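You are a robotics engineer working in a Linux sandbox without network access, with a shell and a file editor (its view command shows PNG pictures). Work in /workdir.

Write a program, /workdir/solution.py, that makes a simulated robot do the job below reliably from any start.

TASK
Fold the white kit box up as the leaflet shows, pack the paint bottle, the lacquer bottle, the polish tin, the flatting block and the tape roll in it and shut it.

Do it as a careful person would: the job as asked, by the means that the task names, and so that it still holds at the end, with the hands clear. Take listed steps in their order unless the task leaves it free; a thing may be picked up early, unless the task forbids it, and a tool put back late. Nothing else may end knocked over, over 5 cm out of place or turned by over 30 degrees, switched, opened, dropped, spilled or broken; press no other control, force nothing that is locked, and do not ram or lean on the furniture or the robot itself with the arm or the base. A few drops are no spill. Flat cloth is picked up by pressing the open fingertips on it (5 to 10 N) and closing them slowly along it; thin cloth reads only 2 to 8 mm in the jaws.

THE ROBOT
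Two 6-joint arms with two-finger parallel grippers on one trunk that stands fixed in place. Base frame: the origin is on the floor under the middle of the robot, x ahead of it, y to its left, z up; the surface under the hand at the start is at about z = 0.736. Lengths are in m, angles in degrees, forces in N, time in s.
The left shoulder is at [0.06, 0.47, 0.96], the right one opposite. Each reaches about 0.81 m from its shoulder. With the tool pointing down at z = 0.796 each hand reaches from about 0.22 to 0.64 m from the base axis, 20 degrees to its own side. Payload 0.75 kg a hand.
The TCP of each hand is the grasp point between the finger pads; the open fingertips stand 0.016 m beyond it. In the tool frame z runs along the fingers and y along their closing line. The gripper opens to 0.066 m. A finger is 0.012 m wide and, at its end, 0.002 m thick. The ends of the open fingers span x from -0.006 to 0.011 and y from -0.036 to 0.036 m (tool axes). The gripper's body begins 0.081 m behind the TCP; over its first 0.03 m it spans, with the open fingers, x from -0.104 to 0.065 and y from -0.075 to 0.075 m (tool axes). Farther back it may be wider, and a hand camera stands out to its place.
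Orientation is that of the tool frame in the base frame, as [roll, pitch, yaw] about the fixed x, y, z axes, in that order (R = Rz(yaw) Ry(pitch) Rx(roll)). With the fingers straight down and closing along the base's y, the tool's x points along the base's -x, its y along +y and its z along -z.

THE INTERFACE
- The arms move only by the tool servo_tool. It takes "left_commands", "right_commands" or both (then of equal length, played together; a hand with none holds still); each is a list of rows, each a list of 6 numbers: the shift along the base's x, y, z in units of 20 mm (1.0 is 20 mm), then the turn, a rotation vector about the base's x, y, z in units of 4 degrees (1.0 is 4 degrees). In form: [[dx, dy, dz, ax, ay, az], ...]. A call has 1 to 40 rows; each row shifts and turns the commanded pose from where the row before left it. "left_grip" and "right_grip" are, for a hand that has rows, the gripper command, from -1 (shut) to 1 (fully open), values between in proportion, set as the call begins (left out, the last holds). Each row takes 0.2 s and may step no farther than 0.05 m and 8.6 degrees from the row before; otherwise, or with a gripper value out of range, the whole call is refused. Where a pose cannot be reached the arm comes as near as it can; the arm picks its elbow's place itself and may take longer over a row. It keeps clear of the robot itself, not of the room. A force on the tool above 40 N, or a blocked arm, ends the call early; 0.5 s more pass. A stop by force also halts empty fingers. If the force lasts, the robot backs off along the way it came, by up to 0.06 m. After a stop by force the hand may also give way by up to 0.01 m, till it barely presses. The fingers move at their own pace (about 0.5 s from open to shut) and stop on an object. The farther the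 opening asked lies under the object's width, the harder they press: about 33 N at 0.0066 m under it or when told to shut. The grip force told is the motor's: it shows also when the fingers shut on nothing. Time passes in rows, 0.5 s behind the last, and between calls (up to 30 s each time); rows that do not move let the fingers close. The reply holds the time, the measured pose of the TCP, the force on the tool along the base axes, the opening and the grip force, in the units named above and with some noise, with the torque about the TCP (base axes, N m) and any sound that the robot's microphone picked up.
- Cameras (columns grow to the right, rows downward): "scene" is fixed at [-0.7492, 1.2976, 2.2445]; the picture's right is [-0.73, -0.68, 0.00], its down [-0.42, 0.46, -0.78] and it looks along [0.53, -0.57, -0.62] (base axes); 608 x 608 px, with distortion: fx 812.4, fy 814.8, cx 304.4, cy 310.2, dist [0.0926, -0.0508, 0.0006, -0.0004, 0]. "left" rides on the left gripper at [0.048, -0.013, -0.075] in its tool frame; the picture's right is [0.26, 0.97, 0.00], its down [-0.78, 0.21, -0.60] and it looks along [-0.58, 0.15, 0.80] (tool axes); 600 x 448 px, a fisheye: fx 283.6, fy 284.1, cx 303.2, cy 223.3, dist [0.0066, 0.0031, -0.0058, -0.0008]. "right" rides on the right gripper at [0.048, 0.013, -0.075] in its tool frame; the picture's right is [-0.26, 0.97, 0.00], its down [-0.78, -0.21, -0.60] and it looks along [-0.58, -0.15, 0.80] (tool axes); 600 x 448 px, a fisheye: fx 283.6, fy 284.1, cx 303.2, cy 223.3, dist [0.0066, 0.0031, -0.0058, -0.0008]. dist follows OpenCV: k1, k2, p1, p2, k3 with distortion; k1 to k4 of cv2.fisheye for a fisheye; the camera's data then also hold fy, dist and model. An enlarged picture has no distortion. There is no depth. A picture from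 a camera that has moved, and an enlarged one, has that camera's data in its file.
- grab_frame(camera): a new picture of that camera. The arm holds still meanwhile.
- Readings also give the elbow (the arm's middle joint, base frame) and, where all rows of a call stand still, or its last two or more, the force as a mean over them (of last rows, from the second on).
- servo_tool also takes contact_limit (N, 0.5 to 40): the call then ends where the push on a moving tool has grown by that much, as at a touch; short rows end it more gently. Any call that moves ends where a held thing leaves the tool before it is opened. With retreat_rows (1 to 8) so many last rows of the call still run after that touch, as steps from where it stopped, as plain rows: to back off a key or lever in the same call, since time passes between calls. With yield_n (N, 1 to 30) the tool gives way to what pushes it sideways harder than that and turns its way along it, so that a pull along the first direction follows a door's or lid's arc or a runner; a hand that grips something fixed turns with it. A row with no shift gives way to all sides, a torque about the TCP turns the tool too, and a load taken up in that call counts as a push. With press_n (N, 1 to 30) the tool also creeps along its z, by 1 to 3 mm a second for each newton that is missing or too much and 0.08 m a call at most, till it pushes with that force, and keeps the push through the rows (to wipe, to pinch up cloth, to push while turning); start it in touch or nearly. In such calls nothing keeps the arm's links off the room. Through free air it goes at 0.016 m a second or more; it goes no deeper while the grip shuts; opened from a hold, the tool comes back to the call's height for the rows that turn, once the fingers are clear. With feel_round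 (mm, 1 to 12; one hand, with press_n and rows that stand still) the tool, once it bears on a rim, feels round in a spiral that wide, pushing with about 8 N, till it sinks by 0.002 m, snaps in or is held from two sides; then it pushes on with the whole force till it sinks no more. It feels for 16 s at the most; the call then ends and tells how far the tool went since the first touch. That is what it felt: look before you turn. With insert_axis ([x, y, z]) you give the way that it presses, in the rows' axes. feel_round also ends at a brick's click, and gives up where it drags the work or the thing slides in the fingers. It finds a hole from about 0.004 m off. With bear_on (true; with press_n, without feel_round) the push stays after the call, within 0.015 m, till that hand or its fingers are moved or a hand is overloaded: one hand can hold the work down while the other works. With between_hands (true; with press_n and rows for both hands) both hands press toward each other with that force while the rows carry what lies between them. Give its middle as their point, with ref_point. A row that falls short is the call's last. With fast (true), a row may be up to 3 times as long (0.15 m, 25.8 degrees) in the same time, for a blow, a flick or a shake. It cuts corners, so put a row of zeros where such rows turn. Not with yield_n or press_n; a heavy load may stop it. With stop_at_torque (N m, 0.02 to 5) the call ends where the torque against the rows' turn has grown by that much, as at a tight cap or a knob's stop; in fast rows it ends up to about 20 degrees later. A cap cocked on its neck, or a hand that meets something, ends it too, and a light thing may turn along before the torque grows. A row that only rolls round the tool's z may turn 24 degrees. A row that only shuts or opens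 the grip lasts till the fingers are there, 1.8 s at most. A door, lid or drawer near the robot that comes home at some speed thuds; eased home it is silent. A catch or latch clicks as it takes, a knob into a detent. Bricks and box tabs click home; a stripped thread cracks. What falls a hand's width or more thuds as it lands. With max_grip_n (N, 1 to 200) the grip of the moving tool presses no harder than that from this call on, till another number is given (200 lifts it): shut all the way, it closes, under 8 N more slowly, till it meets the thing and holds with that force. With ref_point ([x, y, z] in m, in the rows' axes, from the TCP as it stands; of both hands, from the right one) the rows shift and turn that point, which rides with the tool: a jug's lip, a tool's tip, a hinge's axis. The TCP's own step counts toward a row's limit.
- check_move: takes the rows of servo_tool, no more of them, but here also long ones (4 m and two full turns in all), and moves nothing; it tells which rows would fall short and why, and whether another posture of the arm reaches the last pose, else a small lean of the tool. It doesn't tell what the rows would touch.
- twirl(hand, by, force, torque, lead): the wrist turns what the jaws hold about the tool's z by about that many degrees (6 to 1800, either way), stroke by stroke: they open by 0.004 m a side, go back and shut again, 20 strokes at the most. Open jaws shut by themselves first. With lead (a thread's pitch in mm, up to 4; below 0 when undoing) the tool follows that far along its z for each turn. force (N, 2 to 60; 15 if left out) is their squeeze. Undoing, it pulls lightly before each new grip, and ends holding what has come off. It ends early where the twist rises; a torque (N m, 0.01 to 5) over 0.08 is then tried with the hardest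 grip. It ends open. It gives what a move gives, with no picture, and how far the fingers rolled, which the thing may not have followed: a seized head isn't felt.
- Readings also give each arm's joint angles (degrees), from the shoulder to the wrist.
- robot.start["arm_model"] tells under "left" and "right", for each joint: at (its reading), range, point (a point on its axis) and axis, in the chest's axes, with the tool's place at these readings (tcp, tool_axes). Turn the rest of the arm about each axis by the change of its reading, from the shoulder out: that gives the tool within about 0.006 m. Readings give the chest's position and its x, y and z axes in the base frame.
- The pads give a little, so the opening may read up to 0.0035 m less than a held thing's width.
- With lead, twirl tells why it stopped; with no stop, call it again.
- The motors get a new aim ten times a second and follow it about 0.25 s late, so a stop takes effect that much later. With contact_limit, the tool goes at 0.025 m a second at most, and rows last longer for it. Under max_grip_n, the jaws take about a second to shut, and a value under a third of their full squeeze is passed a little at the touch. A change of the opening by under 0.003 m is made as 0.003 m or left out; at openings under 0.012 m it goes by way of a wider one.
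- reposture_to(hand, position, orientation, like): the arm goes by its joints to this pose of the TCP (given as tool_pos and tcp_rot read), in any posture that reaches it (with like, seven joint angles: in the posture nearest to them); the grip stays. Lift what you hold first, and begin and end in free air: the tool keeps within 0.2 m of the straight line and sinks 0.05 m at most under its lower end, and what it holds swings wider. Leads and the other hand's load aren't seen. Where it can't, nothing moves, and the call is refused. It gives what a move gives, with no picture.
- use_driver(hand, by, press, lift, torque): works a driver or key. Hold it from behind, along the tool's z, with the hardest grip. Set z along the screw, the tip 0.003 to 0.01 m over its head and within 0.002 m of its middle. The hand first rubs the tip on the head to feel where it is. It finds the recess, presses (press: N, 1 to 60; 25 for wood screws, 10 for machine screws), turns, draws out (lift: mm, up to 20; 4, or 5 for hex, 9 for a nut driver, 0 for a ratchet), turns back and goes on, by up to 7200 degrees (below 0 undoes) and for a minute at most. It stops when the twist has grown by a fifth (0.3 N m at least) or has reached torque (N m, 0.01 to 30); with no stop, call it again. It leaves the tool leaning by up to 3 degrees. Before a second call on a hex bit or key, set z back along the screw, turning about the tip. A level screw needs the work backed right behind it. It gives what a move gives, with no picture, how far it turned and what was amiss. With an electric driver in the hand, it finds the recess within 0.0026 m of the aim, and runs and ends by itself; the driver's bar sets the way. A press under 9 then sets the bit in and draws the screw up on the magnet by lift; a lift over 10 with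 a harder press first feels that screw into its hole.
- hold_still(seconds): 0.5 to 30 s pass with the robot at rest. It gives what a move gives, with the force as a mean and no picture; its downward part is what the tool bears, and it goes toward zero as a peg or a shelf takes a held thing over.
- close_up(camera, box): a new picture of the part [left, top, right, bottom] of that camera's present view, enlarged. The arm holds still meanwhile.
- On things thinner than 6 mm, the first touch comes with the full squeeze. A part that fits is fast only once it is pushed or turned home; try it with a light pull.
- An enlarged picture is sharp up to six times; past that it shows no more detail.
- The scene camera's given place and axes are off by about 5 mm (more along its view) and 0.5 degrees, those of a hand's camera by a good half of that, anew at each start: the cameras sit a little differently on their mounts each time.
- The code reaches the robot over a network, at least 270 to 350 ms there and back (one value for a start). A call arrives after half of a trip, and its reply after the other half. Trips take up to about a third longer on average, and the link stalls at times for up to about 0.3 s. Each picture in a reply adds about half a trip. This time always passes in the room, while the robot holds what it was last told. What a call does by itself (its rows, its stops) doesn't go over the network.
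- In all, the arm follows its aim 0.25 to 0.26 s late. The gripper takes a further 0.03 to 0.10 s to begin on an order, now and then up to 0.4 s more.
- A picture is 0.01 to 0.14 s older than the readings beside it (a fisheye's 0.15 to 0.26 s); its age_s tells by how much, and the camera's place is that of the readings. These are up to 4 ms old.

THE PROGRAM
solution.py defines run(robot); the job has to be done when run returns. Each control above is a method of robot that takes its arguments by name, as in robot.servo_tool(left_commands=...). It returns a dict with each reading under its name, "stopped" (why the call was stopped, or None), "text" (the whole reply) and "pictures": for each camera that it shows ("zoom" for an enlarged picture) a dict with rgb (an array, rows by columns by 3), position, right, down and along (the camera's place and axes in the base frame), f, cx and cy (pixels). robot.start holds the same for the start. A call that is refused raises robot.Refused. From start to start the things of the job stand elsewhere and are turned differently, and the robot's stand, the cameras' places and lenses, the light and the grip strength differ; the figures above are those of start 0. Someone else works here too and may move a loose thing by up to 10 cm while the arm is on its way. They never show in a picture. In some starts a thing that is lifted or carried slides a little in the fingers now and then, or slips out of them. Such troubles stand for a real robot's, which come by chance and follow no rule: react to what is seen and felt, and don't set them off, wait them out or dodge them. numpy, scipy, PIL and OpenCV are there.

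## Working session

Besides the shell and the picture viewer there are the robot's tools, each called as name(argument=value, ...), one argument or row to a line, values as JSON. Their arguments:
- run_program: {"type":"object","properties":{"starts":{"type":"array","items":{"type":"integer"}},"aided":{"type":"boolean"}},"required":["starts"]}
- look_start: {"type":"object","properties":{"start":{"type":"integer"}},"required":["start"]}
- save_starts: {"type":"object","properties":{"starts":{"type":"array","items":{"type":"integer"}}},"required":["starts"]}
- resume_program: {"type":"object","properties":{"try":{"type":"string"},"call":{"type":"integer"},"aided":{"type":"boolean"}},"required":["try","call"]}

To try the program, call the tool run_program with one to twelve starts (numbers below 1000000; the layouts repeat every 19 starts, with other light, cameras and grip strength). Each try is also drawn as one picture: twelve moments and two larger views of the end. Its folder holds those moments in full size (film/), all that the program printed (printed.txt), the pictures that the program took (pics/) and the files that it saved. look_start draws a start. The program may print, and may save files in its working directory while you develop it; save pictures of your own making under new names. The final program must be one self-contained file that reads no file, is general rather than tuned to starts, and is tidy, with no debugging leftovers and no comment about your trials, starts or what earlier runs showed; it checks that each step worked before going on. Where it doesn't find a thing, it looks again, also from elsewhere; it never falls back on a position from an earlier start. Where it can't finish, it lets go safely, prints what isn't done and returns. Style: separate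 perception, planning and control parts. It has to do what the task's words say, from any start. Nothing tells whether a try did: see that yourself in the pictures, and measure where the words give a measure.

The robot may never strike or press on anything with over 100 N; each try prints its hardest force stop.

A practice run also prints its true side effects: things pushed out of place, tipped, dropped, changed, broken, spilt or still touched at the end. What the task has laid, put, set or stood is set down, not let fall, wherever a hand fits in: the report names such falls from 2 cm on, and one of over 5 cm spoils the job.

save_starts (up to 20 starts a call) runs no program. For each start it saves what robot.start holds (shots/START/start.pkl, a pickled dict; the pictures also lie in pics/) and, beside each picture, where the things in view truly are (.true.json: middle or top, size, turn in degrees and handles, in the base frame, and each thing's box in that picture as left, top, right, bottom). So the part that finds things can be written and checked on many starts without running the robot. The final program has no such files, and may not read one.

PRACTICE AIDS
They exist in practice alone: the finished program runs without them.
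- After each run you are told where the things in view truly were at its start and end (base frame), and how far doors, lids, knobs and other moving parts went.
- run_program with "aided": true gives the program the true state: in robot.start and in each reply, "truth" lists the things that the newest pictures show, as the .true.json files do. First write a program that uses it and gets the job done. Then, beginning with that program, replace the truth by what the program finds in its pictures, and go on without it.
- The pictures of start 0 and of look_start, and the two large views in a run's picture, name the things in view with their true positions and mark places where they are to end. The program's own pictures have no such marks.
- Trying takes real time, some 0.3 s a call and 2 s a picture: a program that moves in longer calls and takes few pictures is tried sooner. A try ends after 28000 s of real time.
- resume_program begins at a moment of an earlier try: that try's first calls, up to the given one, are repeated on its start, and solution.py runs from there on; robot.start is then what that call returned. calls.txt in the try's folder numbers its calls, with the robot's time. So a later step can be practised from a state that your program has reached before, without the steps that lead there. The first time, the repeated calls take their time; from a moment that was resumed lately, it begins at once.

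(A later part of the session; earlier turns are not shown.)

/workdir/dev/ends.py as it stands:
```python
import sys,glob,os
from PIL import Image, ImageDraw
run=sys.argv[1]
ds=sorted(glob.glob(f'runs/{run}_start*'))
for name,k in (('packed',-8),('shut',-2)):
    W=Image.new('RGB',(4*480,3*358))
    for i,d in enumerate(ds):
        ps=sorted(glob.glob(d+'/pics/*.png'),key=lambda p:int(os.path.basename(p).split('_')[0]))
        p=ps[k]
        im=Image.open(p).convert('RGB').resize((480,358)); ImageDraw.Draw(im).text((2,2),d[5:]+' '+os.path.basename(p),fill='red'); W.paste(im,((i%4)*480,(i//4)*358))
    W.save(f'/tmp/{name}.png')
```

run_program(
  starts=[80,106,107,108,109,110,111,112,113,114,115,116],
  aided=true,
)

```text
start 80: the program ran to its end; ended at 1178 s after 502 calls; force stops 1, the hardest at 40 N; side effects: none; picture: runs/112_start80/film.png
truly, at the start (base frame, m): white kit box middle [0.369, -0.116, 0.738], turned 11.0 degrees; paint bottle middle [0.317, -0.388, 0.748], turned -111.0 degrees; white kit box inside top [0.368, -0.114, 0.74], turned 11.0 degrees; lacquer bottle middle [0.304, -0.492, 0.748], turned 40.0 degrees; polish tin middle [0.509, -0.397, 0.747], turned -84.0 degrees; flatting block middle [0.405, 0.342, 0.747], turned -79.0 degrees; tape roll middle [0.384, 0.449, 0.746], turned -152.0 degrees; white kit box inner wall middle [0.4, -0.282, 0.738], turned to -0.0 degrees (shut 90.0, open 0.0); white kit box wall top middle [0.395, -0.254, 0.738], turned to -0.0 degrees (shut 90.0, open 0.0); white kit box front wall middle [0.39, -0.226, 0.738], turned to -0.0 degrees (shut 90.0, open 0.0); white kit box lid middle [0.328, 0.1, 0.738], turned to 0.0 degrees (shut 90.0, open 0.0); white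 kit box back wall middle [0.348, -0.005, 0.738], turned to -0.0 degrees (shut 90.0, open 0.0); white kit box right front ear middle [0.51, -0.203, 0.738], turned to -0.0 degrees (shut 90.0, open 0.0); white kit box right lid wing middle [0.437, 0.124, 0.738], turned to 0.0 degrees (shut 90.0, open 0.0); white kit box left front ear middle [0.27, -0.249, 0.738], turned to -0.0 degrees (shut 90.0, open 0.0); white kit box right back ear middle [0.468, 0.017, 0.738], turned to 0.0 degrees (shut 90.0, open 0.0)
truly, at the end (base frame, m): white kit box wall top middle [0.411, -0.129, 0.789], turned to 88.3 degrees (shut 90.0, open 0.0); white kit box front wall middle [0.411, -0.132, 0.764], turned to 89.4 degrees (shut 90.0, open 0.0); white kit box inner wall middle [0.411, -0.125, 0.764], turned to 90.9 degrees (shut 90.0, open 0.0); white kit box lid flap middle [0.411, -0.12, 0.767], turned to 86.9 degrees (shut 90.0, open 0.0); white kit box lid middle [0.41, -0.038, 0.789], turned to 92.8 degrees (shut 90.0, open 0.0); white kit box left side middle [0.314, -0.046, 0.764], turned to 89.3 degrees (shut 90.0, open 0.0); white kit box left lid wing middle [0.32, -0.042, 0.769], turned to 94.5 degrees (shut 90.0, open 0.0); white kit box back wall middle [0.41, 0.043, 0.764], turned to 87.6 degrees (shut 90.0, open 0.0); white kit box right side middle [0.507, -0.044, 0.764], turned to 89.3 degrees (shut 90.0, open 0.0); leaflet middle [0.73, -0.123, 0.869], turned -103.0 degrees
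truly, parts that move: white kit box inner wall turns from 90 (shut) to 0 (open) degrees: -0 at the start, -0 to 109.5 on the way, 90.9 at the end; white kit box wall top turns from 90 (shut) to 0 (open) degrees: -0 at the start, -0 to 97.6 on the way, 88.3 at the end; white kit box front wall turns from 90 (shut) to 0 (open) degrees: -0 at the start, -0 to 91.2 on the way, 89.4 at the end; white kit box lid turns from 90 (shut) to 0 (open) degrees: 0 at the start, -2.6 to 92.8 on the way, 92.8 at the end; white kit box back wall turns from 90 (shut) to 0 (open) degrees: -0 at the start, -0.1 to 90.5 on the way, 87.6 at the end; white kit box right front ear turns from 90 (shut) to 0 (open) degrees: -0 at the start, -16.9 to 149.8 on the way, 89.6 at the end; white kit box right lid wing turns from 90 (shut) to 0 (open) degrees: 0 at the start, 0 to 161.1 on the way, 95.5 at the end; white kit box left front ear turns from 90 (shut) to 0 (open) degrees: -0 at the start, -20 to 150.4 on the way, 89.6 at the end

start 106: the program ran to its end; ended at 1306 s after 592 calls; force stops 0; side effects: none; picture: runs/112_start106/film.png
truly, at the start (base frame, m): white kit box middle [0.401, -0.042, 0.735], turned -19.0 degrees; paint bottle middle [0.304, -0.329, 0.745], turned -17.0 degrees; white kit box inside top [0.402, -0.041, 0.737], turned -19.0 degrees; lacquer bottle middle [0.379, -0.398, 0.745], turned -180.0 degrees; polish tin middle [0.533, -0.254, 0.744], turned 166.0 degrees; flatting block middle [0.344, 0.332, 0.744], turned -81.0 degrees; tape roll middle [0.641, 0.282, 0.743], turned 14.0 degrees; white kit box left back ear middle [0.321, 0.103, 0.735], turned to 0.0 degrees (shut 90.0, open 0.0); white kit box inner wall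 middle [0.347, -0.203, 0.735], turned to -0.0 degrees (shut 90.0, open 0.0); white kit box wall top middle [0.356, -0.176, 0.735], turned to -0.0 degrees (shut 90.0, open 0.0); white kit box front wall middle [0.365, -0.149, 0.735], turned to -0.0 degrees (shut 90.0, open 0.0); white kit box left lid wing middle [0.366, 0.204, 0.735], turned to 0.0 degrees (shut 90.0, open 0.0); white kit box right front ear middle [0.481, -0.188, 0.735], turned to -0.0 degrees (shut 90.0, open 0.0); white kit box back wall middle [0.437, 0.064, 0.735], turned to -0.0 degrees (shut 90.0, open 0.0); white kit box left side middle [0.285, -0.003, 0.735], turned to 0.0 degrees (shut 90.0, open 0.0); white kit box lid middle [0.471, 0.166, 0.735], turned to 0.0 degrees (shut 90.0, open 0.0)
truly, at the end (base frame, m): white kit box wall top middle [0.413, -0.135, 0.786], turned to 88.7 degrees (shut 90.0, open 0.0); white kit box left front ear middle [0.345, -0.136, 0.761], turned to 89.6 degrees (shut 90.0, open 0.0); white kit box front wall middle [0.413, -0.139, 0.761], turned to 89.4 degrees (shut 90.0, open 0.0); white kit box inner wall middle [0.413, -0.132, 0.761], turned to 90.5 degrees (shut 90.0, open 0.0); white kit box lid flap middle [0.413, -0.127, 0.765], turned to 87.1 degrees (shut 90.0, open 0.0); white kit box lid middle [0.412, -0.045, 0.786], turned to 92.6 degrees (shut 90.0, open 0.0); white kit box left side middle [0.315, -0.052, 0.761], turned to 89.3 degrees (shut 90.0, open 0.0); white kit box back wall middle [0.412, 0.036, 0.761], turned to 87.5 degrees (shut 90.0, open 0.0); white kit box right side middle [0.509, -0.051, 0.761], turned to 89.5 degrees (shut 90.0, open 0.0)
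truly, parts that move: white kit box left back ear turns from 90 (shut) to 0 (open) degrees: 0 at the start, -7.1 to 147.6 on the way, 89.5 at the end; white kit box inner wall turns from 90 (shut) to 0 (open) degrees: -0 at the start, -0 to 119.6 on the way, 90.5 at the end; white kit box wall top turns from 90 (shut) to 0 (open) degrees: -0 at the start, -0 to 92.1 on the way, 88.7 at the end; white kit box front wall turns from 90 (shut) to 0 (open) degrees: -0 at the start, -0 to 92.4 on the way, 89.4 at the end; white kit box left lid wing turns from 90 (shut) to 0 (open) degrees: 0 at the start, 0 to 159.4 on the way, 94.5 at the end; white kit box right front ear turns from 90 (shut) to 0 (open) degrees: -0 at the start, -13.8 to 150.1 on the way, 89.6 at the end; white kit box back wall turns from 90 (shut) to 0 (open) degrees: -0 at the start, -0.1 to 90.5 on the way, 87.5 at the end; white kit box left side turns from 90 (shut) to 0 (open) degrees: 0 at the start, 0 to 142.8 on the way, 89.3 at the end
pack the lacquer bottle: stopped in row 5 (right hand): the held thing left the tool; the commanded pose is now the measured one
pack the paint bottle: stopped in row 13 (right hand): the held thing left the tool; the commanded pose is now the measured one
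pack the paint bottle: stopped in row 5 (right hand): the held thing left the tool; the commanded pose is now the measured one

start 107: the program ran to its end; ended at 1184 s after 538 calls; force stops 1, the hardest at 40 N; side effects: none; picture: runs/112_start107/film.png
truly, at the start (base frame, m): white kit box middle [0.418, -0.044, 0.739], turned -10.0 degrees; paint bottle middle [0.29, -0.341, 0.749], turned 27.0 degrees; white kit box inside top [0.419, -0.043, 0.741], turned -10.0 degrees; lacquer bottle middle [0.363, -0.437, 0.749], turned 12.0 degrees; polish tin middle [0.503, -0.291, 0.748], turned -26.0 degrees; flatting block middle [0.389, 0.406, 0.748], turned 123.0 degrees; tape roll middle [0.569, 0.441, 0.747], turned 59.0 degrees; white kit box wall top middle [0.393, -0.183, 0.739], turned to -0.0 degrees (shut 90.0, open 0.0); white kit box front wall middle [0.398, -0.155, 0.739], turned to -0.0 degrees (shut 90.0, open 0.0); white kit box inner wall middle [0.388, -0.211, 0.739], turned to -0.0 degrees (shut 90.0, open 0.0); white kit box left front ear middle [0.278, -0.133, 0.739], turned to -0.0 degrees (shut 90.0, open 0.0); white kit box left back ear middle [0.318, 0.087, 0.739], turned to 0.0 degrees (shut 90.0, open 0.0); white kit box right front ear middle [0.518, -0.177, 0.739], turned to -0.0 degrees (shut 90.0, open 0.0); white kit box back wall middle [0.438, 0.066, 0.739], turned to -0.0 degrees (shut 90.0, open 0.0); white kit box left side middle [0.298, -0.022, 0.739], turned to 0.0 degrees (shut 90.0, open 0.0); white kit box left lid wing middle [0.348, 0.195, 0.739], turned to 0.0 degrees (shut 90.0, open 0.0)
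truly, at the end (base frame, m): white kit box wall top middle [0.415, -0.129, 0.791], turned to 80.9 degrees (shut 90.0, open 0.0); white kit box front wall middle [0.415, -0.132, 0.765], turned to 89.5 degrees (shut 90.0, open 0.0); white kit box lid flap middle [0.415, -0.122, 0.772], turned to 90.9 degrees (shut 90.0, open 0.0); white kit box inner wall middle [0.415, -0.125, 0.766], turned to 98.2 degrees (shut 90.0, open 0.0); white kit box left lid wing middle [0.324, -0.046, 0.772], turned to 96.3 degrees (shut 90.0, open 0.0); white kit box lid middle [0.414, -0.04, 0.792], turned to 89.2 degrees (shut 90.0, open 0.0); white kit box left side middle [0.317, -0.047, 0.765], turned to 89.1 degrees (shut 90.0, open 0.0); white kit box back wall middle [0.413, 0.041, 0.765], turned to 89.9 degrees (shut 90.0, open 0.0); white kit box right side middle [0.511, -0.044, 0.765], turned to 89.1 degrees (shut 90.0, open 0.0)
truly, parts that move: white kit box wall top turns from 90 (shut) to 0 (open) degrees: -0 at the start, -0 to 84.4 on the way, 80.9 at the end; white kit box front wall turns from 90 (shut) to 0 (open) degrees: -0 at the start, -0 to 92.3 on the way, 89.5 at the end; white kit box inner wall turns from 90 (shut) to 0 (open) degrees: -0 at the start, -0 to 116.9 on the way, 98.2 at the end; white kit box left front ear turns from 90 (shut) to 0 (open) degrees: -0 at the start, -21.3 to 150.9 on the way, 89.6 at the end; white kit box left back ear turns from 90 (shut) to 0 (open) degrees: 0 at the start, -8.8 to 147.9 on the way, 89.6 at the end; white kit box right front ear turns from 90 (shut) to 0 (open) degrees: -0 at the start, -13.5 to 150.8 on the way, 89.6 at the end; white kit box back wall turns from 90 (shut) to 0 (open) degrees: -0 at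 the start, -0.3 to 90.5 on the way, 89.9 at the end; white kit box left side turns from 90 (shut) to 0 (open) degrees: 0 at the start, 0 to 143.8 on the way, 89.1 at the end

start 108: the program ran to its end; ended at 1197 s after 529 calls; force stops 0; side effects: none; picture: runs/112_start108/film.png
truly, at the start (base frame, m): white kit box middle [0.424, -0.05, 0.739], turned -22.0 degrees; paint bottle middle [0.351, -0.291, 0.748], turned 68.0 degrees; white kit box inside top [0.425, -0.048, 0.74], turned -22.0 degrees; lacquer bottle middle [0.287, -0.436, 0.748], turned -127.0 degrees; polish tin middle [0.369, -0.424, 0.747], turned 167.0 degrees; flatting block middle [0.471, 0.481, 0.747], turned 176.0 degrees; tape roll middle [0.548, 0.385, 0.746], turned -167.0 degrees; white kit box left back ear middle [0.352, 0.099, 0.739], turned to 0.0 degrees (shut 90.0, open 0.0); white kit box inner wall middle [0.362, -0.207, 0.739], turned to -0.0 degrees (shut 90.0, open 0.0); white kit box left side middle [0.31, -0.005, 0.739], turned to 0.0 degrees (shut 90.0, open 0.0); white kit box wall top middle [0.372, -0.181, 0.739], turned to -0.0 degrees (shut 90.0, open 0.0); white kit box left lid wing middle [0.402, 0.198, 0.739], turned to 0.0 degrees (shut 90.0, open 0.0); white kit box back wall middle [0.465, 0.055, 0.739], turned to -0.0 degrees (shut 90.0, open 0.0); white kit box front wall middle [0.383, -0.154, 0.739], turned to -0.0 degrees (shut 90.0, open 0.0); white kit box right front ear middle [0.496, -0.199, 0.739], turned to -0.0 degrees (shut 90.0, open 0.0); white kit box lid middle [0.504, 0.154, 0.739], turned to 0.0 degrees (shut 90.0, open 0.0)
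truly, at the end (base frame, m): white kit box wall top middle [0.409, -0.128, 0.79], turned to 89.3 degrees (shut 90.0, open 0.0); white kit box front wall middle [0.409, -0.131, 0.765], turned to 89.4 degrees (shut 90.0, open 0.0); white kit box inner wall middle [0.409, -0.124, 0.765], turned to 89.9 degrees (shut 90.0, open 0.0); white kit box lid flap middle [0.409, -0.119, 0.77], turned to 87.6 degrees (shut 90.0, open 0.0); white kit box lid middle [0.408, -0.037, 0.791], turned to 92.0 degrees (shut 90.0, open 0.0); white kit box left lid wing middle [0.317, -0.042, 0.771], turned to 95.0 degrees (shut 90.0, open 0.0); white kit box left side middle [0.311, -0.045, 0.765], turned to 89.2 degrees (shut 90.0, open 0.0); white kit box back wall middle [0.407, 0.043, 0.765], turned to 87.5 degrees (shut 90.0, open 0.0); white kit box right side middle [0.504, -0.043, 0.765], turned to 89.5 degrees (shut 90.0, open 0.0)
truly, parts that move: white kit box left back ear turns from 90 (shut) to 0 (open) degrees: 0 at the start, -5.4 to 149 on the way, 89.4 at the end; white kit box inner wall turns from 90 (shut) to 0 (open) degrees: -0 at the start, -0 to 119.3 on the way, 89.9 at the end; white kit box left side turns from 90 (shut) to 0 (open) degrees: 0 at the start, 0 to 142.1 on the way, 89.2 at the end; white kit box wall top turns from 90 (shut) to 0 (open) degrees: -0 at the start, -0 to 92.5 on the way, 89.3 at the end; white kit box left lid wing turns from 90 (shut) to 0 (open) degrees: 0 at the start, 0 to 160.3 on the way, 95 at the end; white kit box back wall turns from 90 (shut) to 0 (open) degrees: -0 at the start, -0 to 90.5 on the way, 87.5 at the end; white kit box front wall turns from 90 (shut) to 0 (open) degrees: -0 at the start, -0 to 92.4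 on the way, 89.4 at the end; white kit box right front ear turns from 90 (shut) to 0 (open) degrees: -0 at the start, -15.5 to 149.9 on the way, 89.6 at the end

start 109: the program ran to its end; ended at 1325 s after 575 calls; force stops 0; side effects: none; picture: runs/112_start109/film.png
truly, at the start (base frame, m): white kit box middle [0.466, -0.007, 0.751], turned 3.0 degrees; paint bottle middle [0.321, -0.262, 0.761], turned 102.0 degrees; white kit box inside top [0.466, -0.005, 0.753], turned 3.0 degrees; lacquer bottle middle [0.519, -0.316, 0.761], turned 152.0 degrees; polish tin middle [0.425, -0.308, 0.76], turned -71.0 degrees; flatting block middle [0.542, 0.494, 0.76], turned -17.0 degrees; tape roll middle [0.327, 0.301, 0.759], turned -45.0 degrees; white kit box left front ear middle [0.35, -0.125, 0.751], turned to -0.0 degrees (shut 90.0, open 0.0); white kit box wall top middle [0.473, -0.148, 0.751], turned to -0.0 degrees (shut 90.0, open 0.0); white kit box front wall middle [0.472, -0.119, 0.751], turned to -0.0 degrees (shut 90.0, open 0.0); white kit box inner wall middle [0.475, -0.176, 0.751], turned to -0.0 degrees (shut 90.0, open 0.0); white kit box left back ear middle [0.339, 0.099, 0.751], turned to 0.0 degrees (shut 90.0, open 0.0); white kit box left side middle [0.344, -0.013, 0.751], turned to 0.0 degrees (shut 90.0, open 0.0); white kit box left lid wing middle [0.344, 0.21, 0.751], turned to 0.0 degrees (shut 90.0, open 0.0); white kit box back wall middle [0.461, 0.105, 0.751], turned to -0.0 degrees (shut 90.0, open 0.0); white kit box lid middle [0.455, 0.212, 0.751], turned to 0.0 degrees (shut 90.0, open 0.0)
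truly, at the end (base frame, m): white kit box wall top middle [0.417, -0.132, 0.802], turned to 87.0 degrees (shut 90.0, open 0.0); white kit box front wall middle [0.417, -0.135, 0.777], turned to 89.4 degrees (shut 90.0, open 0.0); white kit box inner wall middle [0.417, -0.128, 0.777], turned to 92.2 degrees (shut 90.0, open 0.0); white kit box lid flap middle [0.417, -0.124, 0.78], turned to 86.9 degrees (shut 90.0, open 0.0); white kit box left side middle [0.32, -0.049, 0.777], turned to 89.3 degrees (shut 90.0, open 0.0); white kit box lid middle [0.417, -0.041, 0.802], turned to 92.8 degrees (shut 90.0, open 0.0); white kit box back wall middle [0.416, 0.039, 0.777], turned to 87.6 degrees (shut 90.0, open 0.0); white kit box right side middle [0.513, -0.048, 0.777], turned to 89.3 degrees (shut 90.0, open 0.0)
truly, parts that move: white kit box left front ear turns from 90 (shut) to 0 (open) degrees: -0 at the start, -14.7 to 150.6 on the way, 89.6 at the end; white kit box wall top turns from 90 (shut) to 0 (open) degrees: -0 at the start, -0 to 90.3 on the way, 87 at the end; white kit box front wall turns from 90 (shut) to 0 (open) degrees: -0 at the start, -0 to 92.2 on the way, 89.4 at the end; white kit box inner wall turns from 90 (shut) to 0 (open) degrees: -0 at the start, -0 to 120.7 on the way, 92.2 at the end; white kit box left back ear turns from 90 (shut) to 0 (open) degrees: 0 at the start, -0.6 to 148.8 on the way, 89.6 at the end; white kit box left side turns from 90 (shut) to 0 (open) degrees: 0 at the start, 0 to 141.7 on the way, 89.3 at the end; white kit box left lid wing turns from 90 (shut) to 0 (open) degrees: 0 at the start, 0 to 159 on the way, 94.4 at the end; white kit box back wall turns from 90 (shut) to 0 (open) degrees: -0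 at the start, -0.1 to 90.5 on the way, 87.6 at the end
pack the tape roll: stopped in row 6 (left hand): the held thing left the tool; the commanded pose is now the measured one

start 110: the program ran to its end; ended at 1147 s after 508 calls; force stops 0; side effects: none; picture: runs/112_start110/film.png
truly, at the start (base frame, m): white kit box middle [0.473, -0.014, 0.738], turned 9.0 degrees; paint bottle middle [0.373, -0.342, 0.747], turned -122.0 degrees; white kit box inside top [0.473, -0.012, 0.739], turned 9.0 degrees; lacquer bottle middle [0.519, -0.406, 0.747], turned 169.0 degrees; polish tin middle [0.575, -0.271, 0.746], turned -45.0 degrees; flatting block middle [0.482, 0.398, 0.746], turned 123.0 degrees; tape roll middle [0.593, 0.423, 0.745], turned 48.0 degrees; white kit box inner wall middle [0.499, -0.181, 0.738], turned to -0.0 degrees (shut 90.0, open 0.0); white kit box left front ear middle [0.37, -0.143, 0.738], turned to -0.0 degrees (shut 90.0, open 0.0); white kit box wall top middle [0.495, -0.153, 0.738], turned to -0.0 degrees (shut 90.0, open 0.0); white kit box left back ear middle [0.336, 0.078, 0.738], turned to 0.0 degrees (shut 90.0, open 0.0); white kit box front wall middle [0.49, -0.125, 0.738], turned to -0.0 degrees (shut 90.0, open 0.0); white kit box left lid wing middle [0.329, 0.189, 0.738], turned to 0.0 degrees (shut 90.0, open 0.0); white kit box left side middle [0.353, -0.032, 0.738], turned to 0.0 degrees (shut 90.0, open 0.0); white kit box back wall middle [0.456, 0.097, 0.738], turned to -0.0 degrees (shut 90.0, open 0.0); white kit box lid middle [0.44, 0.203, 0.738], turned to -0.0 degrees (shut 90.0, open 0.0)
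truly, at the end (base frame, m): white kit box wall top middle [0.402, -0.13, 0.789], turned to 90.1 degrees (shut 90.0, open 0.0); white kit box front wall middle [0.402, -0.133, 0.764], turned to 89.4 degrees (shut 90.0, open 0.0); white kit box inner wall middle [0.402, -0.126, 0.764], turned to 89.1 degrees (shut 90.0, open 0.0); white kit box lid flap middle [0.402, -0.122, 0.769], turned to 87.6 degrees (shut 90.0, open 0.0); white kit box lid middle [0.401, -0.039, 0.789], turned to 92.0 degrees (shut 90.0, open 0.0); white kit box left side middle [0.304, -0.048, 0.764], turned to 89.2 degrees (shut 90.0, open 0.0); white kit box back wall middle [0.4, 0.041, 0.764], turned to 87.5 degrees (shut 90.0, open 0.0); white kit box right side middle [0.498, -0.046, 0.764], turned to 89.4 degrees (shut 90.0, open 0.0)
truly, parts that move: white kit box inner wall turns from 90 (shut) to 0 (open) degrees: -0 at the start, -0 to 109.6 on the way, 89.1 at the end; white kit box left front ear turns from 90 (shut) to 0 (open) degrees: -0 at the start, -18.5 to 151.5 on the way, 89.6 at the end; white kit box wall top turns from 90 (shut) to 0 (open) degrees: -0 at the start, -0 to 91.8 on the way, 90.1 at the end; white kit box left back ear turns from 90 (shut) to 0 (open) degrees: 0 at the start, -6.8 to 147.8 on the way, 89.4 at the end; white kit box front wall turns from 90 (shut) to 0 (open) degrees: -0 at the start, -0 to 92.4 on the way, 89.4 at the end; white kit box left lid wing turns from 90 (shut) to 0 (open) degrees: 0 at the start, -0.6 to 163.6 on the way, 97 at the end; white kit box left side turns from 90 (shut) to 0 (open) degrees: 0 at the start, 0 to 142.7 on the way, 89.2 at the end; white kit box back wall turns from 90 (shut) to 0 (open) degrees: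 -0 at the start, -0.2 to 90.5 on the way, 87.5 at the end

start 111: the program ran to its end; ended at 1119 s after 477 calls; force stops 1, the hardest at 40 N; side effects: none; picture: runs/112_start111/film.png
truly, at the start (base frame, m): white kit box middle [0.398, -0.078, 0.744], turned 4.0 degrees; paint bottle middle [0.287, -0.369, 0.753], turned 46.0 degrees; white kit box inside top [0.398, -0.077, 0.745], turned 4.0 degrees; lacquer bottle middle [0.503, -0.492, 0.753], turned 74.0 degrees; polish tin middle [0.462, -0.375, 0.752], turned -38.0 degrees; flatting block middle [0.439, 0.389, 0.752], turned 148.0 degrees; tape roll middle [0.611, 0.254, 0.751], turned 39.0 degrees; white kit box back wall middle [0.391, 0.034, 0.744], turned to -0.0 degrees (shut 90.0, open 0.0); white kit box inner wall middle [0.41, -0.247, 0.744], turned to -0.0 degrees (shut 90.0, open 0.0); white kit box wall top middle [0.408, -0.219, 0.744], turned to -0.0 degrees (shut 90.0, open 0.0); white kit box left back ear middle [0.269, 0.025, 0.744], turned to 0.0 degrees (shut 90.0, open 0.0); white kit box front wall middle [0.406, -0.19, 0.744], turned to -0.0 degrees (shut 90.0, open 0.0); white kit box lid middle [0.384, 0.141, 0.744], turned to -0.0 degrees (shut 90.0, open 0.0); white kit box left lid wing middle [0.272, 0.136, 0.744], turned to 0.0 degrees (shut 90.0, open 0.0); white kit box left front ear middle [0.284, -0.199, 0.744], turned to -0.0 degrees (shut 90.0, open 0.0); white kit box left side middle [0.276, -0.086, 0.744], turned to 0.0 degrees (shut 90.0, open 0.0)
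truly, at the end (base frame, m): white kit box middle [0.397, -0.062, 0.744], turned 0.0 degrees; white kit box wall top middle [0.397, -0.145, 0.796], turned to 79.8 degrees (shut 90.0, open 0.0); white kit box front wall middle [0.397, -0.148, 0.77], turned to 89.5 degrees (shut 90.0, open 0.0); white kit box inner wall middle [0.397, -0.141, 0.771], turned to 99.3 degrees (shut 90.0, open 0.0); white kit box lid flap middle [0.397, -0.137, 0.773], turned to 87.1 degrees (shut 90.0, open 0.0); white kit box lid middle [0.397, -0.055, 0.795], turned to 92.6 degrees (shut 90.0, open 0.0); white kit box left side middle [0.3, -0.061, 0.77], turned to 89.3 degrees (shut 90.0, open 0.0); white kit box back wall middle [0.397, 0.026, 0.77], turned to 87.6 degrees (shut 90.0, open 0.0); white kit box right side middle [0.494, -0.062, 0.77], turned to 89.3 degrees (shut 90.0, open 0.0); leaflet middle [0.742, -0.198, 0.875], turned -114.0 degrees
truly, parts that move: white kit box back wall turns from 90 (shut) to 0 (open) degrees: -0 at the start, -0 to 90.5 on the way, 87.6 at the end; white kit box inner wall turns from 90 (shut) to 0 (open) degrees: -0 at the start, -0 to 122.8 on the way, 99.3 at the end; white kit box wall top turns from 90 (shut) to 0 (open) degrees: -0 at the start, -0 to 82.9 on the way, 79.8 at the end; white kit box left back ear turns from 90 (shut) to 0 (open) degrees: 0 at the start, -8.6 to 147.5 on the way, 89.6 at the end; white kit box front wall turns from 90 (shut) to 0 (open) degrees: -0 at the start, -0 to 91.9 on the way, 89.5 at the end; white kit box lid turns from 90 (shut) to 0 (open) degrees: -0 at the start, -2.5 to 92.6 on the way, 92.6 at the end; white kit box left lid wing turns from 90 (shut) to 0 (open) degrees: 0 at the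 start, -0.1 to 159.3 on the way, 94.4 at the end; white kit box left front ear turns from 90 (shut) to 0 (open) degrees: -0 at the start, -20.8 to 151.4 on the way, 89.6 at the end

start 112: the program ran to its end; ended at 1194 s after 524 calls; force stops 0; side effects: none; picture: runs/112_start112/film.png
truly, at the start (base frame, m): white kit box middle [0.484, -0.065, 0.745], turned -13.0 degrees; paint bottle middle [0.361, -0.506, 0.754], turned -32.0 degrees; white kit box inside top [0.485, -0.064, 0.746], turned -13.0 degrees; lacquer bottle middle [0.32, -0.287, 0.754], turned 47.0 degrees; polish tin middle [0.479, -0.453, 0.753], turned 72.0 degrees; flatting block middle [0.462, 0.358, 0.753], turned -39.0 degrees; tape roll middle [0.638, 0.331, 0.752], turned -56.0 degrees; white kit box left back ear middle [0.391, 0.071, 0.745], turned to 0.0 degrees (shut 90.0, open 0.0); white kit box left side middle [0.365, -0.038, 0.745], turned to 0.0 degrees (shut 90.0, open 0.0); white kit box left lid wing middle [0.426, 0.177, 0.745], turned to 0.0 degrees (shut 90.0, open 0.0); white kit box back wall middle [0.51, 0.044, 0.745], turned to -0.0 degrees (shut 90.0, open 0.0); white kit box lid middle [0.534, 0.148, 0.745], turned to 0.0 degrees (shut 90.0, open 0.0); white kit box left front ear middle [0.34, -0.147, 0.745], turned to -0.0 degrees (shut 90.0, open 0.0); white kit box inner wall middle [0.446, -0.231, 0.745], turned to -0.0 degrees (shut 90.0, open 0.0); white kit box wall top middle [0.452, -0.203, 0.745], turned to -0.0 degrees (shut 90.0, open 0.0); white kit box front wall middle [0.459, -0.175, 0.745], turned to -0.0 degrees (shut 90.0, open 0.0)
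truly, at the end (base frame, m): white kit box wall top middle [0.394, -0.142, 0.797], turned to 77.0 degrees (shut 90.0, open 0.0); white kit box front wall middle [0.393, -0.146, 0.77], turned to 89.6 degrees (shut 90.0, open 0.0); white kit box inner wall middle [0.394, -0.139, 0.772], turned to 102.0 degrees (shut 90.0, open 0.0); white kit box lid middle [0.397, -0.052, 0.794], turned to 93.6 degrees (shut 90.0, open 0.0); white kit box left side middle [0.3, -0.055, 0.77], turned to 89.4 degrees (shut 90.0, open 0.0); white kit box left lid wing middle [0.306, -0.051, 0.774], turned to 93.0 degrees (shut 90.0, open 0.0); white kit box back wall middle [0.401, 0.029, 0.77], turned to 87.6 degrees (shut 90.0, open 0.0); white kit box right side middle [0.494, -0.063, 0.77], turned to 89.4 degrees (shut 90.0, open 0.0); leaflet middle [0.774, -0.207, 0.876], turned -100.0 degrees
truly, parts that move: white kit box left back ear turns from 90 (shut) to 0 (open) degrees: 0 at the start, -9.1 to 145.6 on the way, 89.6 at the end; white kit box left side turns from 90 (shut) to 0 (open) degrees: 0 at the start, 0 to 143.9 on the way, 89.4 at the end; white kit box left lid wing turns from 90 (shut) to 0 (open) degrees: 0 at the start, 0 to 156.7 on the way, 93 at the end; white kit box back wall turns from 90 (shut) to 0 (open) degrees: -0 at the start, -0.4 to 90.5 on the way, 87.6 at the end; white kit box lid turns from 90 (shut) to 0 (open) degrees: 0 at the start, -1.5 to 93.6 on the way, 93.6 at the end; white kit box left front ear turns from 90 (shut) to 0 (open) degrees: -0 at the start, -21.7 to 149.9 on the way, 89.6 at the end; white kit box inner wall turns from 90 (shut) to 0 (open) degrees: -0 at the start, -0 to 121.4 on the way, 102 at the end; white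 kit box wall top turns from 90 (shut) to 0 (open) degrees: -0 at the start, -0 to 81.9 on the way, 77 at the end
pack the paint bottle: the paint bottle lies askew

start 113: the program ran to its end; ended at 1202 s after 538 calls; force stops 0; side effects: none; picture: runs/112_start113/film.png
truly, at the start (base frame, m): white kit box middle [0.487, -0.022, 0.751], turned 21.0 degrees; paint bottle middle [0.402, -0.261, 0.76], turned -90.0 degrees; white kit box inside top [0.486, -0.02, 0.752], turned 21.0 degrees; lacquer bottle middle [0.456, -0.373, 0.76], turned -58.0 degrees; polish tin middle [0.633, -0.448, 0.759], turned -75.0 degrees; flatting block middle [0.566, 0.533, 0.759], turned 91.0 degrees; tape roll middle [0.472, 0.458, 0.758], turned -64.0 degrees; white kit box left lid wing middle [0.303, 0.147, 0.751], turned to 0.0 degrees (shut 90.0, open 0.0); white kit box lid middle [0.409, 0.183, 0.751], turned to -0.0 degrees (shut 90.0, open 0.0); white kit box left back ear middle [0.333, 0.039, 0.751], turned to 0.0 degrees (shut 90.0, open 0.0); white kit box lid flap middle [0.372, 0.279, 0.751], turned to 0.0 degrees (shut 90.0, open 0.0); white kit box back wall middle [0.447, 0.083, 0.751], turned to -0.0 degrees (shut 90.0, open 0.0); white kit box left side middle [0.373, -0.065, 0.751], turned to 0.0 degrees (shut 90.0, open 0.0); white kit box left front ear middle [0.413, -0.17, 0.751], turned to -0.0 degrees (shut 90.0, open 0.0); white kit box right lid wing middle [0.512, 0.226, 0.751], turned to 0.0 degrees (shut 90.0, open 0.0); white kit box right back ear middle [0.561, 0.126, 0.751], turned to 0.0 degrees (shut 90.0, open 0.0)
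truly, at the end (base frame, m): white kit box wall top middle [0.408, -0.129, 0.802], turned to 89.0 degrees (shut 90.0, open 0.0); white kit box front wall middle [0.408, -0.133, 0.776], turned to 89.4 degrees (shut 90.0, open 0.0); white kit box inner wall middle [0.408, -0.125, 0.777], turned to 90.2 degrees (shut 90.0, open 0.0); white kit box lid flap middle [0.408, -0.121, 0.78], turned to 87.1 degrees (shut 90.0, open 0.0); white kit box lid middle [0.407, -0.039, 0.802], turned to 92.5 degrees (shut 90.0, open 0.0); white kit box left side middle [0.31, -0.047, 0.776], turned to 89.3 degrees (shut 90.0, open 0.0); white kit box back wall middle [0.405, 0.042, 0.776], turned to 87.5 degrees (shut 90.0, open 0.0); white kit box right side middle [0.504, -0.044, 0.776], turned to 89.3 degrees (shut 90.0, open 0.0)
truly, parts that move: white kit box left lid wing turns from 90 (shut) to 0 (open) degrees: 0 at the start, -0.5 to 160.3 on the way, 94.9 at the end; white kit box lid turns from 90 (shut) to 0 (open) degrees: -0 at the start, -1.4 to 92.5 on the way, 92.5 at the end; white kit box left back ear turns from 90 (shut) to 0 (open) degrees: 0 at the start, -7.5 to 146.1 on the way, 89.4 at the end; white kit box lid flap turns from 90 (shut) to 0 (open) degrees: 0 at the start, 0 to 94.3 on the way, 87.1 at the end; white kit box back wall turns from 90 (shut) to 0 (open) degrees: -0 at the start, -0.2 to 90.5 on the way, 87.5 at the end; white kit box left side turns from 90 (shut) to 0 (open) degrees: 0 at the start, 0 to 143 on the way, 89.3 at the end; white kit box left front ear turns from 90 (shut) to 0 (open) degrees: -0 at the start, -19.2 to 149.8 on the way, 89.6 at the end; white kit box right lid wing turns from 90 (shut) to 0 (open) degrees: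 0 at the start, 0 to 159.1 on the way, 94.2 at the end

start 114: the program ran to its end; ended at 1177 s after 530 calls; force stops 0; side effects: none; picture: runs/112_start114/film.png
truly, at the start (base frame, m): white kit box middle [0.454, -0.025, 0.732], turned -7.0 degrees; paint bottle middle [0.303, -0.344, 0.741], turned 104.0 degrees; white kit box inside top [0.454, -0.023, 0.733], turned -7.0 degrees; lacquer bottle middle [0.462, -0.332, 0.741], turned -64.0 degrees; polish tin middle [0.605, -0.294, 0.74], turned 45.0 degrees; flatting block middle [0.352, 0.373, 0.74], turned -122.0 degrees; tape roll middle [0.564, 0.415, 0.739], turned -108.0 degrees; white kit box left back ear middle [0.347, 0.101, 0.732], turned to 0.0 degrees (shut 90.0, open 0.0); white kit box inner wall middle [0.433, -0.193, 0.732], turned to -0.0 degrees (shut 90.0, open 0.0); white kit box wall top middle [0.437, -0.165, 0.732], turned to -0.0 degrees (shut 90.0, open 0.0); white kit box left lid wing middle [0.371, 0.21, 0.732], turned to 0.0 degrees (shut 90.0, open 0.0); white kit box front wall middle [0.44, -0.137, 0.732], turned to -0.0 degrees (shut 90.0, open 0.0); white kit box left side middle [0.333, -0.01, 0.732], turned to 0.0 degrees (shut 90.0, open 0.0); white kit box left front ear middle [0.319, -0.122, 0.732], turned to -0.0 degrees (shut 90.0, open 0.0); white kit box back wall middle [0.468, 0.086, 0.732], turned to -0.0 degrees (shut 90.0, open 0.0); white kit box lid middle [0.481, 0.193, 0.732], turned to 0.0 degrees (shut 90.0, open 0.0)
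truly, at the end (base frame, m): white kit box middle [0.399, -0.049, 0.732], turned 1.0 degrees; white kit box wall top middle [0.401, -0.132, 0.783], turned to 81.7 degrees (shut 90.0, open 0.0); white kit box front wall middle [0.401, -0.136, 0.757], turned to 89.5 degrees (shut 90.0, open 0.0); white kit box lid flap middle [0.401, -0.125, 0.764], turned to 90.8 degrees (shut 90.0, open 0.0); white kit box inner wall middle [0.401, -0.128, 0.759], turned to 97.4 degrees (shut 90.0, open 0.0); white kit box lid middle [0.399, -0.044, 0.784], turned to 89.2 degrees (shut 90.0, open 0.0); white kit box left lid wing middle [0.309, -0.049, 0.764], turned to 95.9 degrees (shut 90.0, open 0.0); white kit box left side middle [0.302, -0.05, 0.757], turned to 89.1 degrees (shut 90.0, open 0.0); white kit box back wall middle [0.398, 0.038, 0.757], turned to 90.0 degrees (shut 90.0, open 0.0); white kit box right side middle [0.496, -0.047, 0.757], turned to 89.1 degrees (shut 90.0, open 0.0)
truly, parts that move: white kit box left back ear turns from 90 (shut) to 0 (open) degrees: 0 at the start, -5.9 to 147.9 on the way, 89.6 at the end; white kit box inner wall turns from 90 (shut) to 0 (open) degrees: -0 at the start, -0 to 120.3 on the way, 97.4 at the end; white kit box wall top turns from 90 (shut) to 0 (open) degrees: -0 at the start, -0 to 83.8 on the way, 81.7 at the end; white kit box left lid wing turns from 90 (shut) to 0 (open) degrees: 0 at the start, 0 to 161.1 on the way, 95.9 at the end; white kit box front wall turns from 90 (shut) to 0 (open) degrees: -0 at the start, -0 to 92.8 on the way, 89.5 at the end; white kit box left side turns from 90 (shut) to 0 (open) degrees: 0 at the start, 0 to 142.3 on the way, 89.1 at the end; white kit box left front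 ear turns from 90 (shut) to 0 (open) degrees: -0 at the start, -17.4 to 152.1 on the way, 89.6 at the end; white kit box back wall turns from 90 (shut) to 0 (open) degrees: -0 at the start, -0.1 to 90.5 on the way, 90 at the end

start 115: the program ran to its end; ended at 1204 s after 518 calls; force stops 0; side effects: none; picture: runs/112_start115/film.png
truly, at the start (base frame, m): white kit box middle [0.43, -0.096, 0.735], turned 14.0 degrees; paint bottle middle [0.547, -0.428, 0.744], turned 160.0 degrees; white kit box inside top [0.43, -0.095, 0.736], turned 14.0 degrees; lacquer bottle middle [0.48, -0.359, 0.744], turned 2.0 degrees; polish tin middle [0.674, -0.299, 0.743], turned 50.0 degrees; flatting block middle [0.308, 0.335, 0.743], turned 126.0 degrees; tape roll middle [0.427, 0.452, 0.742], turned 109.0 degrees; white kit box lid middle [0.378, 0.117, 0.735], turned to 0.0 degrees (shut 90.0, open 0.0); white kit box back wall middle [0.403, 0.013, 0.735], turned to -0.0 degrees (shut 90.0, open 0.0); white kit box left lid wing middle [0.269, 0.094, 0.735], turned to 0.0 degrees (shut 90.0, open 0.0); white kit box left back ear middle [0.285, -0.016, 0.735], turned to 0.0 degrees (shut 90.0, open 0.0); white kit box left front ear middle [0.338, -0.234, 0.735], turned to -0.0 degrees (shut 90.0, open 0.0); white kit box lid flap middle [0.354, 0.216, 0.735], turned to 0.0 degrees (shut 90.0, open 0.0); white kit box wall top middle [0.463, -0.233, 0.735], turned to -0.0 degrees (shut 90.0, open 0.0); white kit box front wall middle [0.456, -0.205, 0.735], turned to -0.0 degrees (shut 90.0, open 0.0); white kit box right lid wing middle [0.486, 0.147, 0.735], turned to 0.0 degrees (shut 90.0, open 0.0)
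truly, at the end (base frame, m): white kit box wall top middle [0.407, -0.131, 0.786], turned to 93.1 degrees (shut 90.0, open 0.0); white kit box front wall middle [0.408, -0.134, 0.76], turned to 89.5 degrees (shut 90.0, open 0.0); white kit box lid flap middle [0.407, -0.123, 0.766], turned to 87.7 degrees (shut 90.0, open 0.0); white kit box inner wall middle [0.407, -0.127, 0.76], turned to 86.0 degrees (shut 90.0, open 0.0); white kit box lid middle [0.407, -0.04, 0.786], turned to 91.9 degrees (shut 90.0, open 0.0); white kit box left lid wing middle [0.317, -0.044, 0.767], turned to 94.1 degrees (shut 90.0, open 0.0); white kit box left side middle [0.311, -0.048, 0.76], turned to 89.6 degrees (shut 90.0, open 0.0); white kit box back wall middle [0.407, 0.04, 0.76], turned to 87.5 degrees (shut 90.0, open 0.0); white kit box right side middle [0.504, -0.047, 0.76], turned to 89.6 degrees (shut 90.0, open 0.0)
truly, parts that move: white kit box lid turns from 90 (shut) to 0 (open) degrees: 0 at the start, -1.4 to 91.9 on the way, 91.9 at the end; white kit box back wall turns from 90 (shut) to 0 (open) degrees: -0 at the start, -0 to 90.5 on the way, 87.5 at the end; white kit box left lid wing turns from 90 (shut) to 0 (open) degrees: 0 at the start, 0 to 159 on the way, 94.1 at the end; white kit box left back ear turns from 90 (shut) to 0 (open) degrees: 0 at the start, -7.6 to 147.9 on the way, 89.4 at the end; white kit box left front ear turns from 90 (shut) to 0 (open) degrees: -0 at the start, -19.7 to 150.1 on the way, 89.6 at the end; white kit box lid flap turns from 90 (shut) to 0 (open) degrees: 0 at the start, 0 to 97.9 on the way, 87.7 at the end; white kit box wall top turns from 90 (shut) to 0 (open) degrees: -0 at the start, -0 to 97.4 on the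 way, 93.1 at the end; white kit box front wall turns from 90 (shut) to 0 (open) degrees: -0 at the start, -0 to 91.6 on the way, 89.5 at the end

start 116: the program ran to its end; ended at 1174 s after 509 calls; force stops 1, the hardest at 40 N; side effects: none; picture: runs/112_start116/film.png
truly, at the start (base frame, m): white kit box middle [0.386, -0.033, 0.743], turned -21.0 degrees; paint bottle middle [0.328, -0.468, 0.752], turned 158.0 degrees; white kit box inside top [0.387, -0.032, 0.744], turned -21.0 degrees; lacquer bottle middle [0.255, -0.353, 0.752], turned 73.0 degrees; polish tin middle [0.405, -0.339, 0.751], turned -3.0 degrees; flatting block middle [0.379, 0.376, 0.751], turned -61.0 degrees; tape roll middle [0.379, 0.499, 0.75], turned -119.0 degrees; white kit box wall top middle [0.337, -0.166, 0.743], turned to -0.0 degrees (shut 90.0, open 0.0); white kit box inner wall middle [0.327, -0.192, 0.743], turned to -0.0 degrees (shut 90.0, open 0.0); white kit box front wall middle [0.347, -0.139, 0.743], turned to -0.0 degrees (shut 90.0, open 0.0); white kit box left back ear middle [0.311, 0.114, 0.743], turned to 0.0 degrees (shut 90.0, open 0.0); white kit box right front ear middle [0.461, -0.182, 0.743], turned to -0.0 degrees (shut 90.0, open 0.0); white kit box back wall middle [0.426, 0.072, 0.743], turned to -0.0 degrees (shut 90.0, open 0.0); white kit box left side middle [0.272, 0.009, 0.743], turned to 0.0 degrees (shut 90.0, open 0.0); white kit box left lid wing middle [0.36, 0.214, 0.743], turned to 0.0 degrees (shut 90.0, open 0.0); white kit box left front ear middle [0.233, -0.096, 0.743], turned to -0.0 degrees (shut 90.0, open 0.0)
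truly, at the end (base frame, m): white kit box wall top middle [0.403, -0.136, 0.794], turned to 78.2 degrees (shut 90.0, open 0.0); white kit box front wall middle [0.403, -0.139, 0.768], turned to 89.6 degrees (shut 90.0, open 0.0); white kit box inner wall middle [0.403, -0.132, 0.77], turned to 100.8 degrees (shut 90.0, open 0.0); white kit box lid middle [0.404, -0.048, 0.793], turned to 90.3 degrees (shut 90.0, open 0.0); white kit box left side middle [0.307, -0.052, 0.768], turned to 89.2 degrees (shut 90.0, open 0.0); white kit box back wall middle [0.405, 0.034, 0.768], turned to 90.0 degrees (shut 90.0, open 0.0); white kit box right side middle [0.501, -0.053, 0.768], turned to 89.2 degrees (shut 90.0, open 0.0); parts box middle [0.677, -0.554, 0.801], turned -104.0 degrees
truly, parts that move: white kit box wall top turns from 90 (shut) to 0 (open) degrees: -0 at the start, -0 to 81.5 on the way, 78.2 at the end; white kit box inner wall turns from 90 (shut) to 0 (open) degrees: -0 at the start, -0 to 121.8 on the way, 100.8 at the end; white kit box front wall turns from 90 (shut) to 0 (open) degrees: -0 at the start, -0 to 91.5 on the way, 89.6 at the end; white kit box left back ear turns from 90 (shut) to 0 (open) degrees: 0 at the start, -7.3 to 147.7 on the way, 89.6 at the end; white kit box right front ear turns from 90 (shut) to 0 (open) degrees: -0 at the start, -13.3 to 150.3 on the way, 89.6 at the end; white kit box back wall turns from 90 (shut) to 0 (open) degrees: -0 at the start, -0.4 to 90.5 on the way, 90 at the end; white kit box left side turns from 90 (shut) to 0 (open) degrees: 0 at the start, 0 to 142.9 on the way, 89.2 at the end; white kit box left lid wing turns from 90 (shut) to 0 (open) degrees: 0 at the start, 0 to 159.9 on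 the way, 95.2 at the end
```

```bash
cd /workdir && python3 dev/sum.py 112 2>&1 | cut -c1-220 | tail -50; python3 dev/ends.py 112; for r in 80 107 111 116; do echo == $r; grep -n -A1 "passed its limit" runs/112_start$r/log.txt | cut -c1-260; done
```

```text
112_start106 t= 1306 pries {'11': 2, '12': 2, '13': 2, '3': 2, '4': 2, '9': 2} | s+=81 s-=82 fe+=90 fe-=91 be+=90 be-=88 | w+=95 w-=95 flap=52 back=21 | back=87 lid=92 flap=87 | pinch 1 press 23
  [16] pack the lacquer bottle: stopped in row 5 (right hand): the held thing left the tool; the commanded pose is now the measured
  [17] pack the paint bottle: stopped in row 13 (right hand): the held thing left the tool; the commanded pose is now the measured 
  [17] pack the paint bottle: stopped in row 5 (right hand): the held thing left the tool; the commanded pose is now the measured o
112_start107 t= 1184 pries {'11': 2, '12': 2, '13': 4, '3': 2, '4': 2, '9': 2} | s+=82 s-=83 fe+=90 fe-=90 be+=89 be-=88 | w+=97 w-=96 flap=52 back=21 | back=90 lid=89 flap=91 | pinch 1 press 10
112_start108 t= 1197 pries {'11': 2, '12': 2, '13': 2, '3': 2, '4': 2, '9': 2} | s+=82 s-=82 fe+=90 fe-=90 be+=89 be-=89 | w+=96 w-=96 flap=52 back=21 | back=87 lid=92 flap=88 | pinch 1 press 7
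  [1] ITEM paint bottle 53 BAD
  [1] ITEM paint bottle 55 BAD
  [1] ITEM paint bottle 56 BAD
112_start109 t= 1324 pries {'11': 4, '12': 2, '13': 2, '3': 2, '4': 2, '9': 2} | s+=82 s-=82 fe+=91 fe-=90 be+=89 be-=89 | w+=101 w-=95 flap=52 back=21 | back=87 lid=93 flap=87 | pinch 1 press 7
  [19] pack the tape roll: stopped in row 6 (left hand): the held thing left the tool; the commanded pose is now the measured one
112_start110 t= 1147 pries {'11': 2, '12': 2, '13': 2, '3': 2, '4': 2, '9': 2} | s+=82 s-=82 fe+=89 fe-=91 be+=90 be-=88 | w+=97 w-=98 flap=48 back=21 | back=88 lid=92 flap=88 | pinch 1 press 5
112_start111 t= 1118 pries {'11': 2, '12': 2, '13': 2, '3': 2, '4': 2, '9': 2} | s+=82 s-=82 fe+=90 fe-=91 be+=89 be-=88 | w+=98 w-=95 flap=52 back=21 | back=87 lid=93 flap=87 | pinch 1 press 6
112_start112 t= 1193 pries {'11': 2, '12': 2, '13': 2, '3': 2, '4': 2, '9': 2} | s+=82 s-=83 fe+=89 fe-=90 be+=89 be-=87 | w+=95 w-=93 flap=53 back=20 | back=87 lid=93 flap=86 | pinch 1 press 7
  [17] pack the paint bottle: the paint bottle lies askew
112_start113 t= 1202 pries {'11': 2, '12': 2, '13': 2, '3': 4, '4': 2, '9': 2} | s+=82 s-=82 fe+=90 fe-=90 be+=88 be-=87 | w+=95 w-=96 flap=49 back=20 | back=87 lid=92 flap=87 | pinch 1 press 7
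112_start114 t= 1177 pries {'11': 4, '12': 2, '13': 4, '3': 2, '4': 2, '9': 2} | s+=81 s-=81 fe+=90 fe-=91 be+=89 be-=89 | w+=94 w-=96 flap=52 back=21 | back=90 lid=89 flap=91 | pinch 1 press 7
112_start115 t= 1204 pries {'11': 2, '12': 2, '13': 2, '3': 2, '4': 2, '9': 2} | s+=81 s-=82 fe+=89 fe-=90 be+=89 be-=88 | w+=93 w-=95 flap=53 back=20 | back=87 lid=92 flap=88 | pinch 3 press 5
  [18] ITEM flatting block 430 BAD
112_start116 t= 1174 pries {'11': 4, '12': 2, '13': 2, '3': 2, '4': 2, '9': 2} | s+=81 s-=82 fe+=90 fe-=89 be+=90 be-=88 | w+=96 w-=95 flap=52 back=21 | back=90 lid=90 flap=90 | pinch 1 press 4
112_start80 t= 1178 pries {'11': 2, '12': 2, '13': 2, '3': 2, '4': 2, '9': 2} | s+=82 s-=82 fe+=90 fe-=90 be+=89 be-=88 | w+=96 w-=95 flap=52 back=21 | back=87 lid=93 flap=87 | pinch 5 press 2
== 80
222:# 243 ['stopped in row 2 (left hand): the force on the tool passed its limit at 40 N (the readings are from after the stop); the command
223-243 roll_front_wall/press_tabs_home l[-59 -82 53] e[0 0 0] F[-6 13 0] w0 r[55 -82 14] e[0 0 0] F[-3 0 2] w9 |
== 107
238:# 260 ['stopped in row 2 (left hand): the force on the tool passed its limit at 40 N (the readings are from after the stop); the command
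239-260 roll_front_wall/press_tabs_home l[-57 -84 56] e[0 0 0] F[-4 7 -1] w0 r[58 -83 17] e[0 0 0] F[0 0 4] w8 | rim=84
== 111
198:# 217 ['stopped in row 2 (left hand): the force on the tool passed its limit at 40 N (the readings are from after the stop); the command
199-217 roll_front_wall/press_tabs_home l[-57 -80 54] e[0 0 0] F[-8 14 0] w0 r[59 -81 19] e[0 0 0] F[9 8 4] w8 |
== 116
206:# 228 ['stopped in row 2 (left hand): the force on the tool passed its limit at 40 N (the readings are from after the stop); the command
207-228 roll_front_wall/press_tabs_home l[-57 -80 54] e[0 0 0] F[-4 7 0] w0 r[57 -83 17] e[0 0 0] F[0 0 4] w8 |
```

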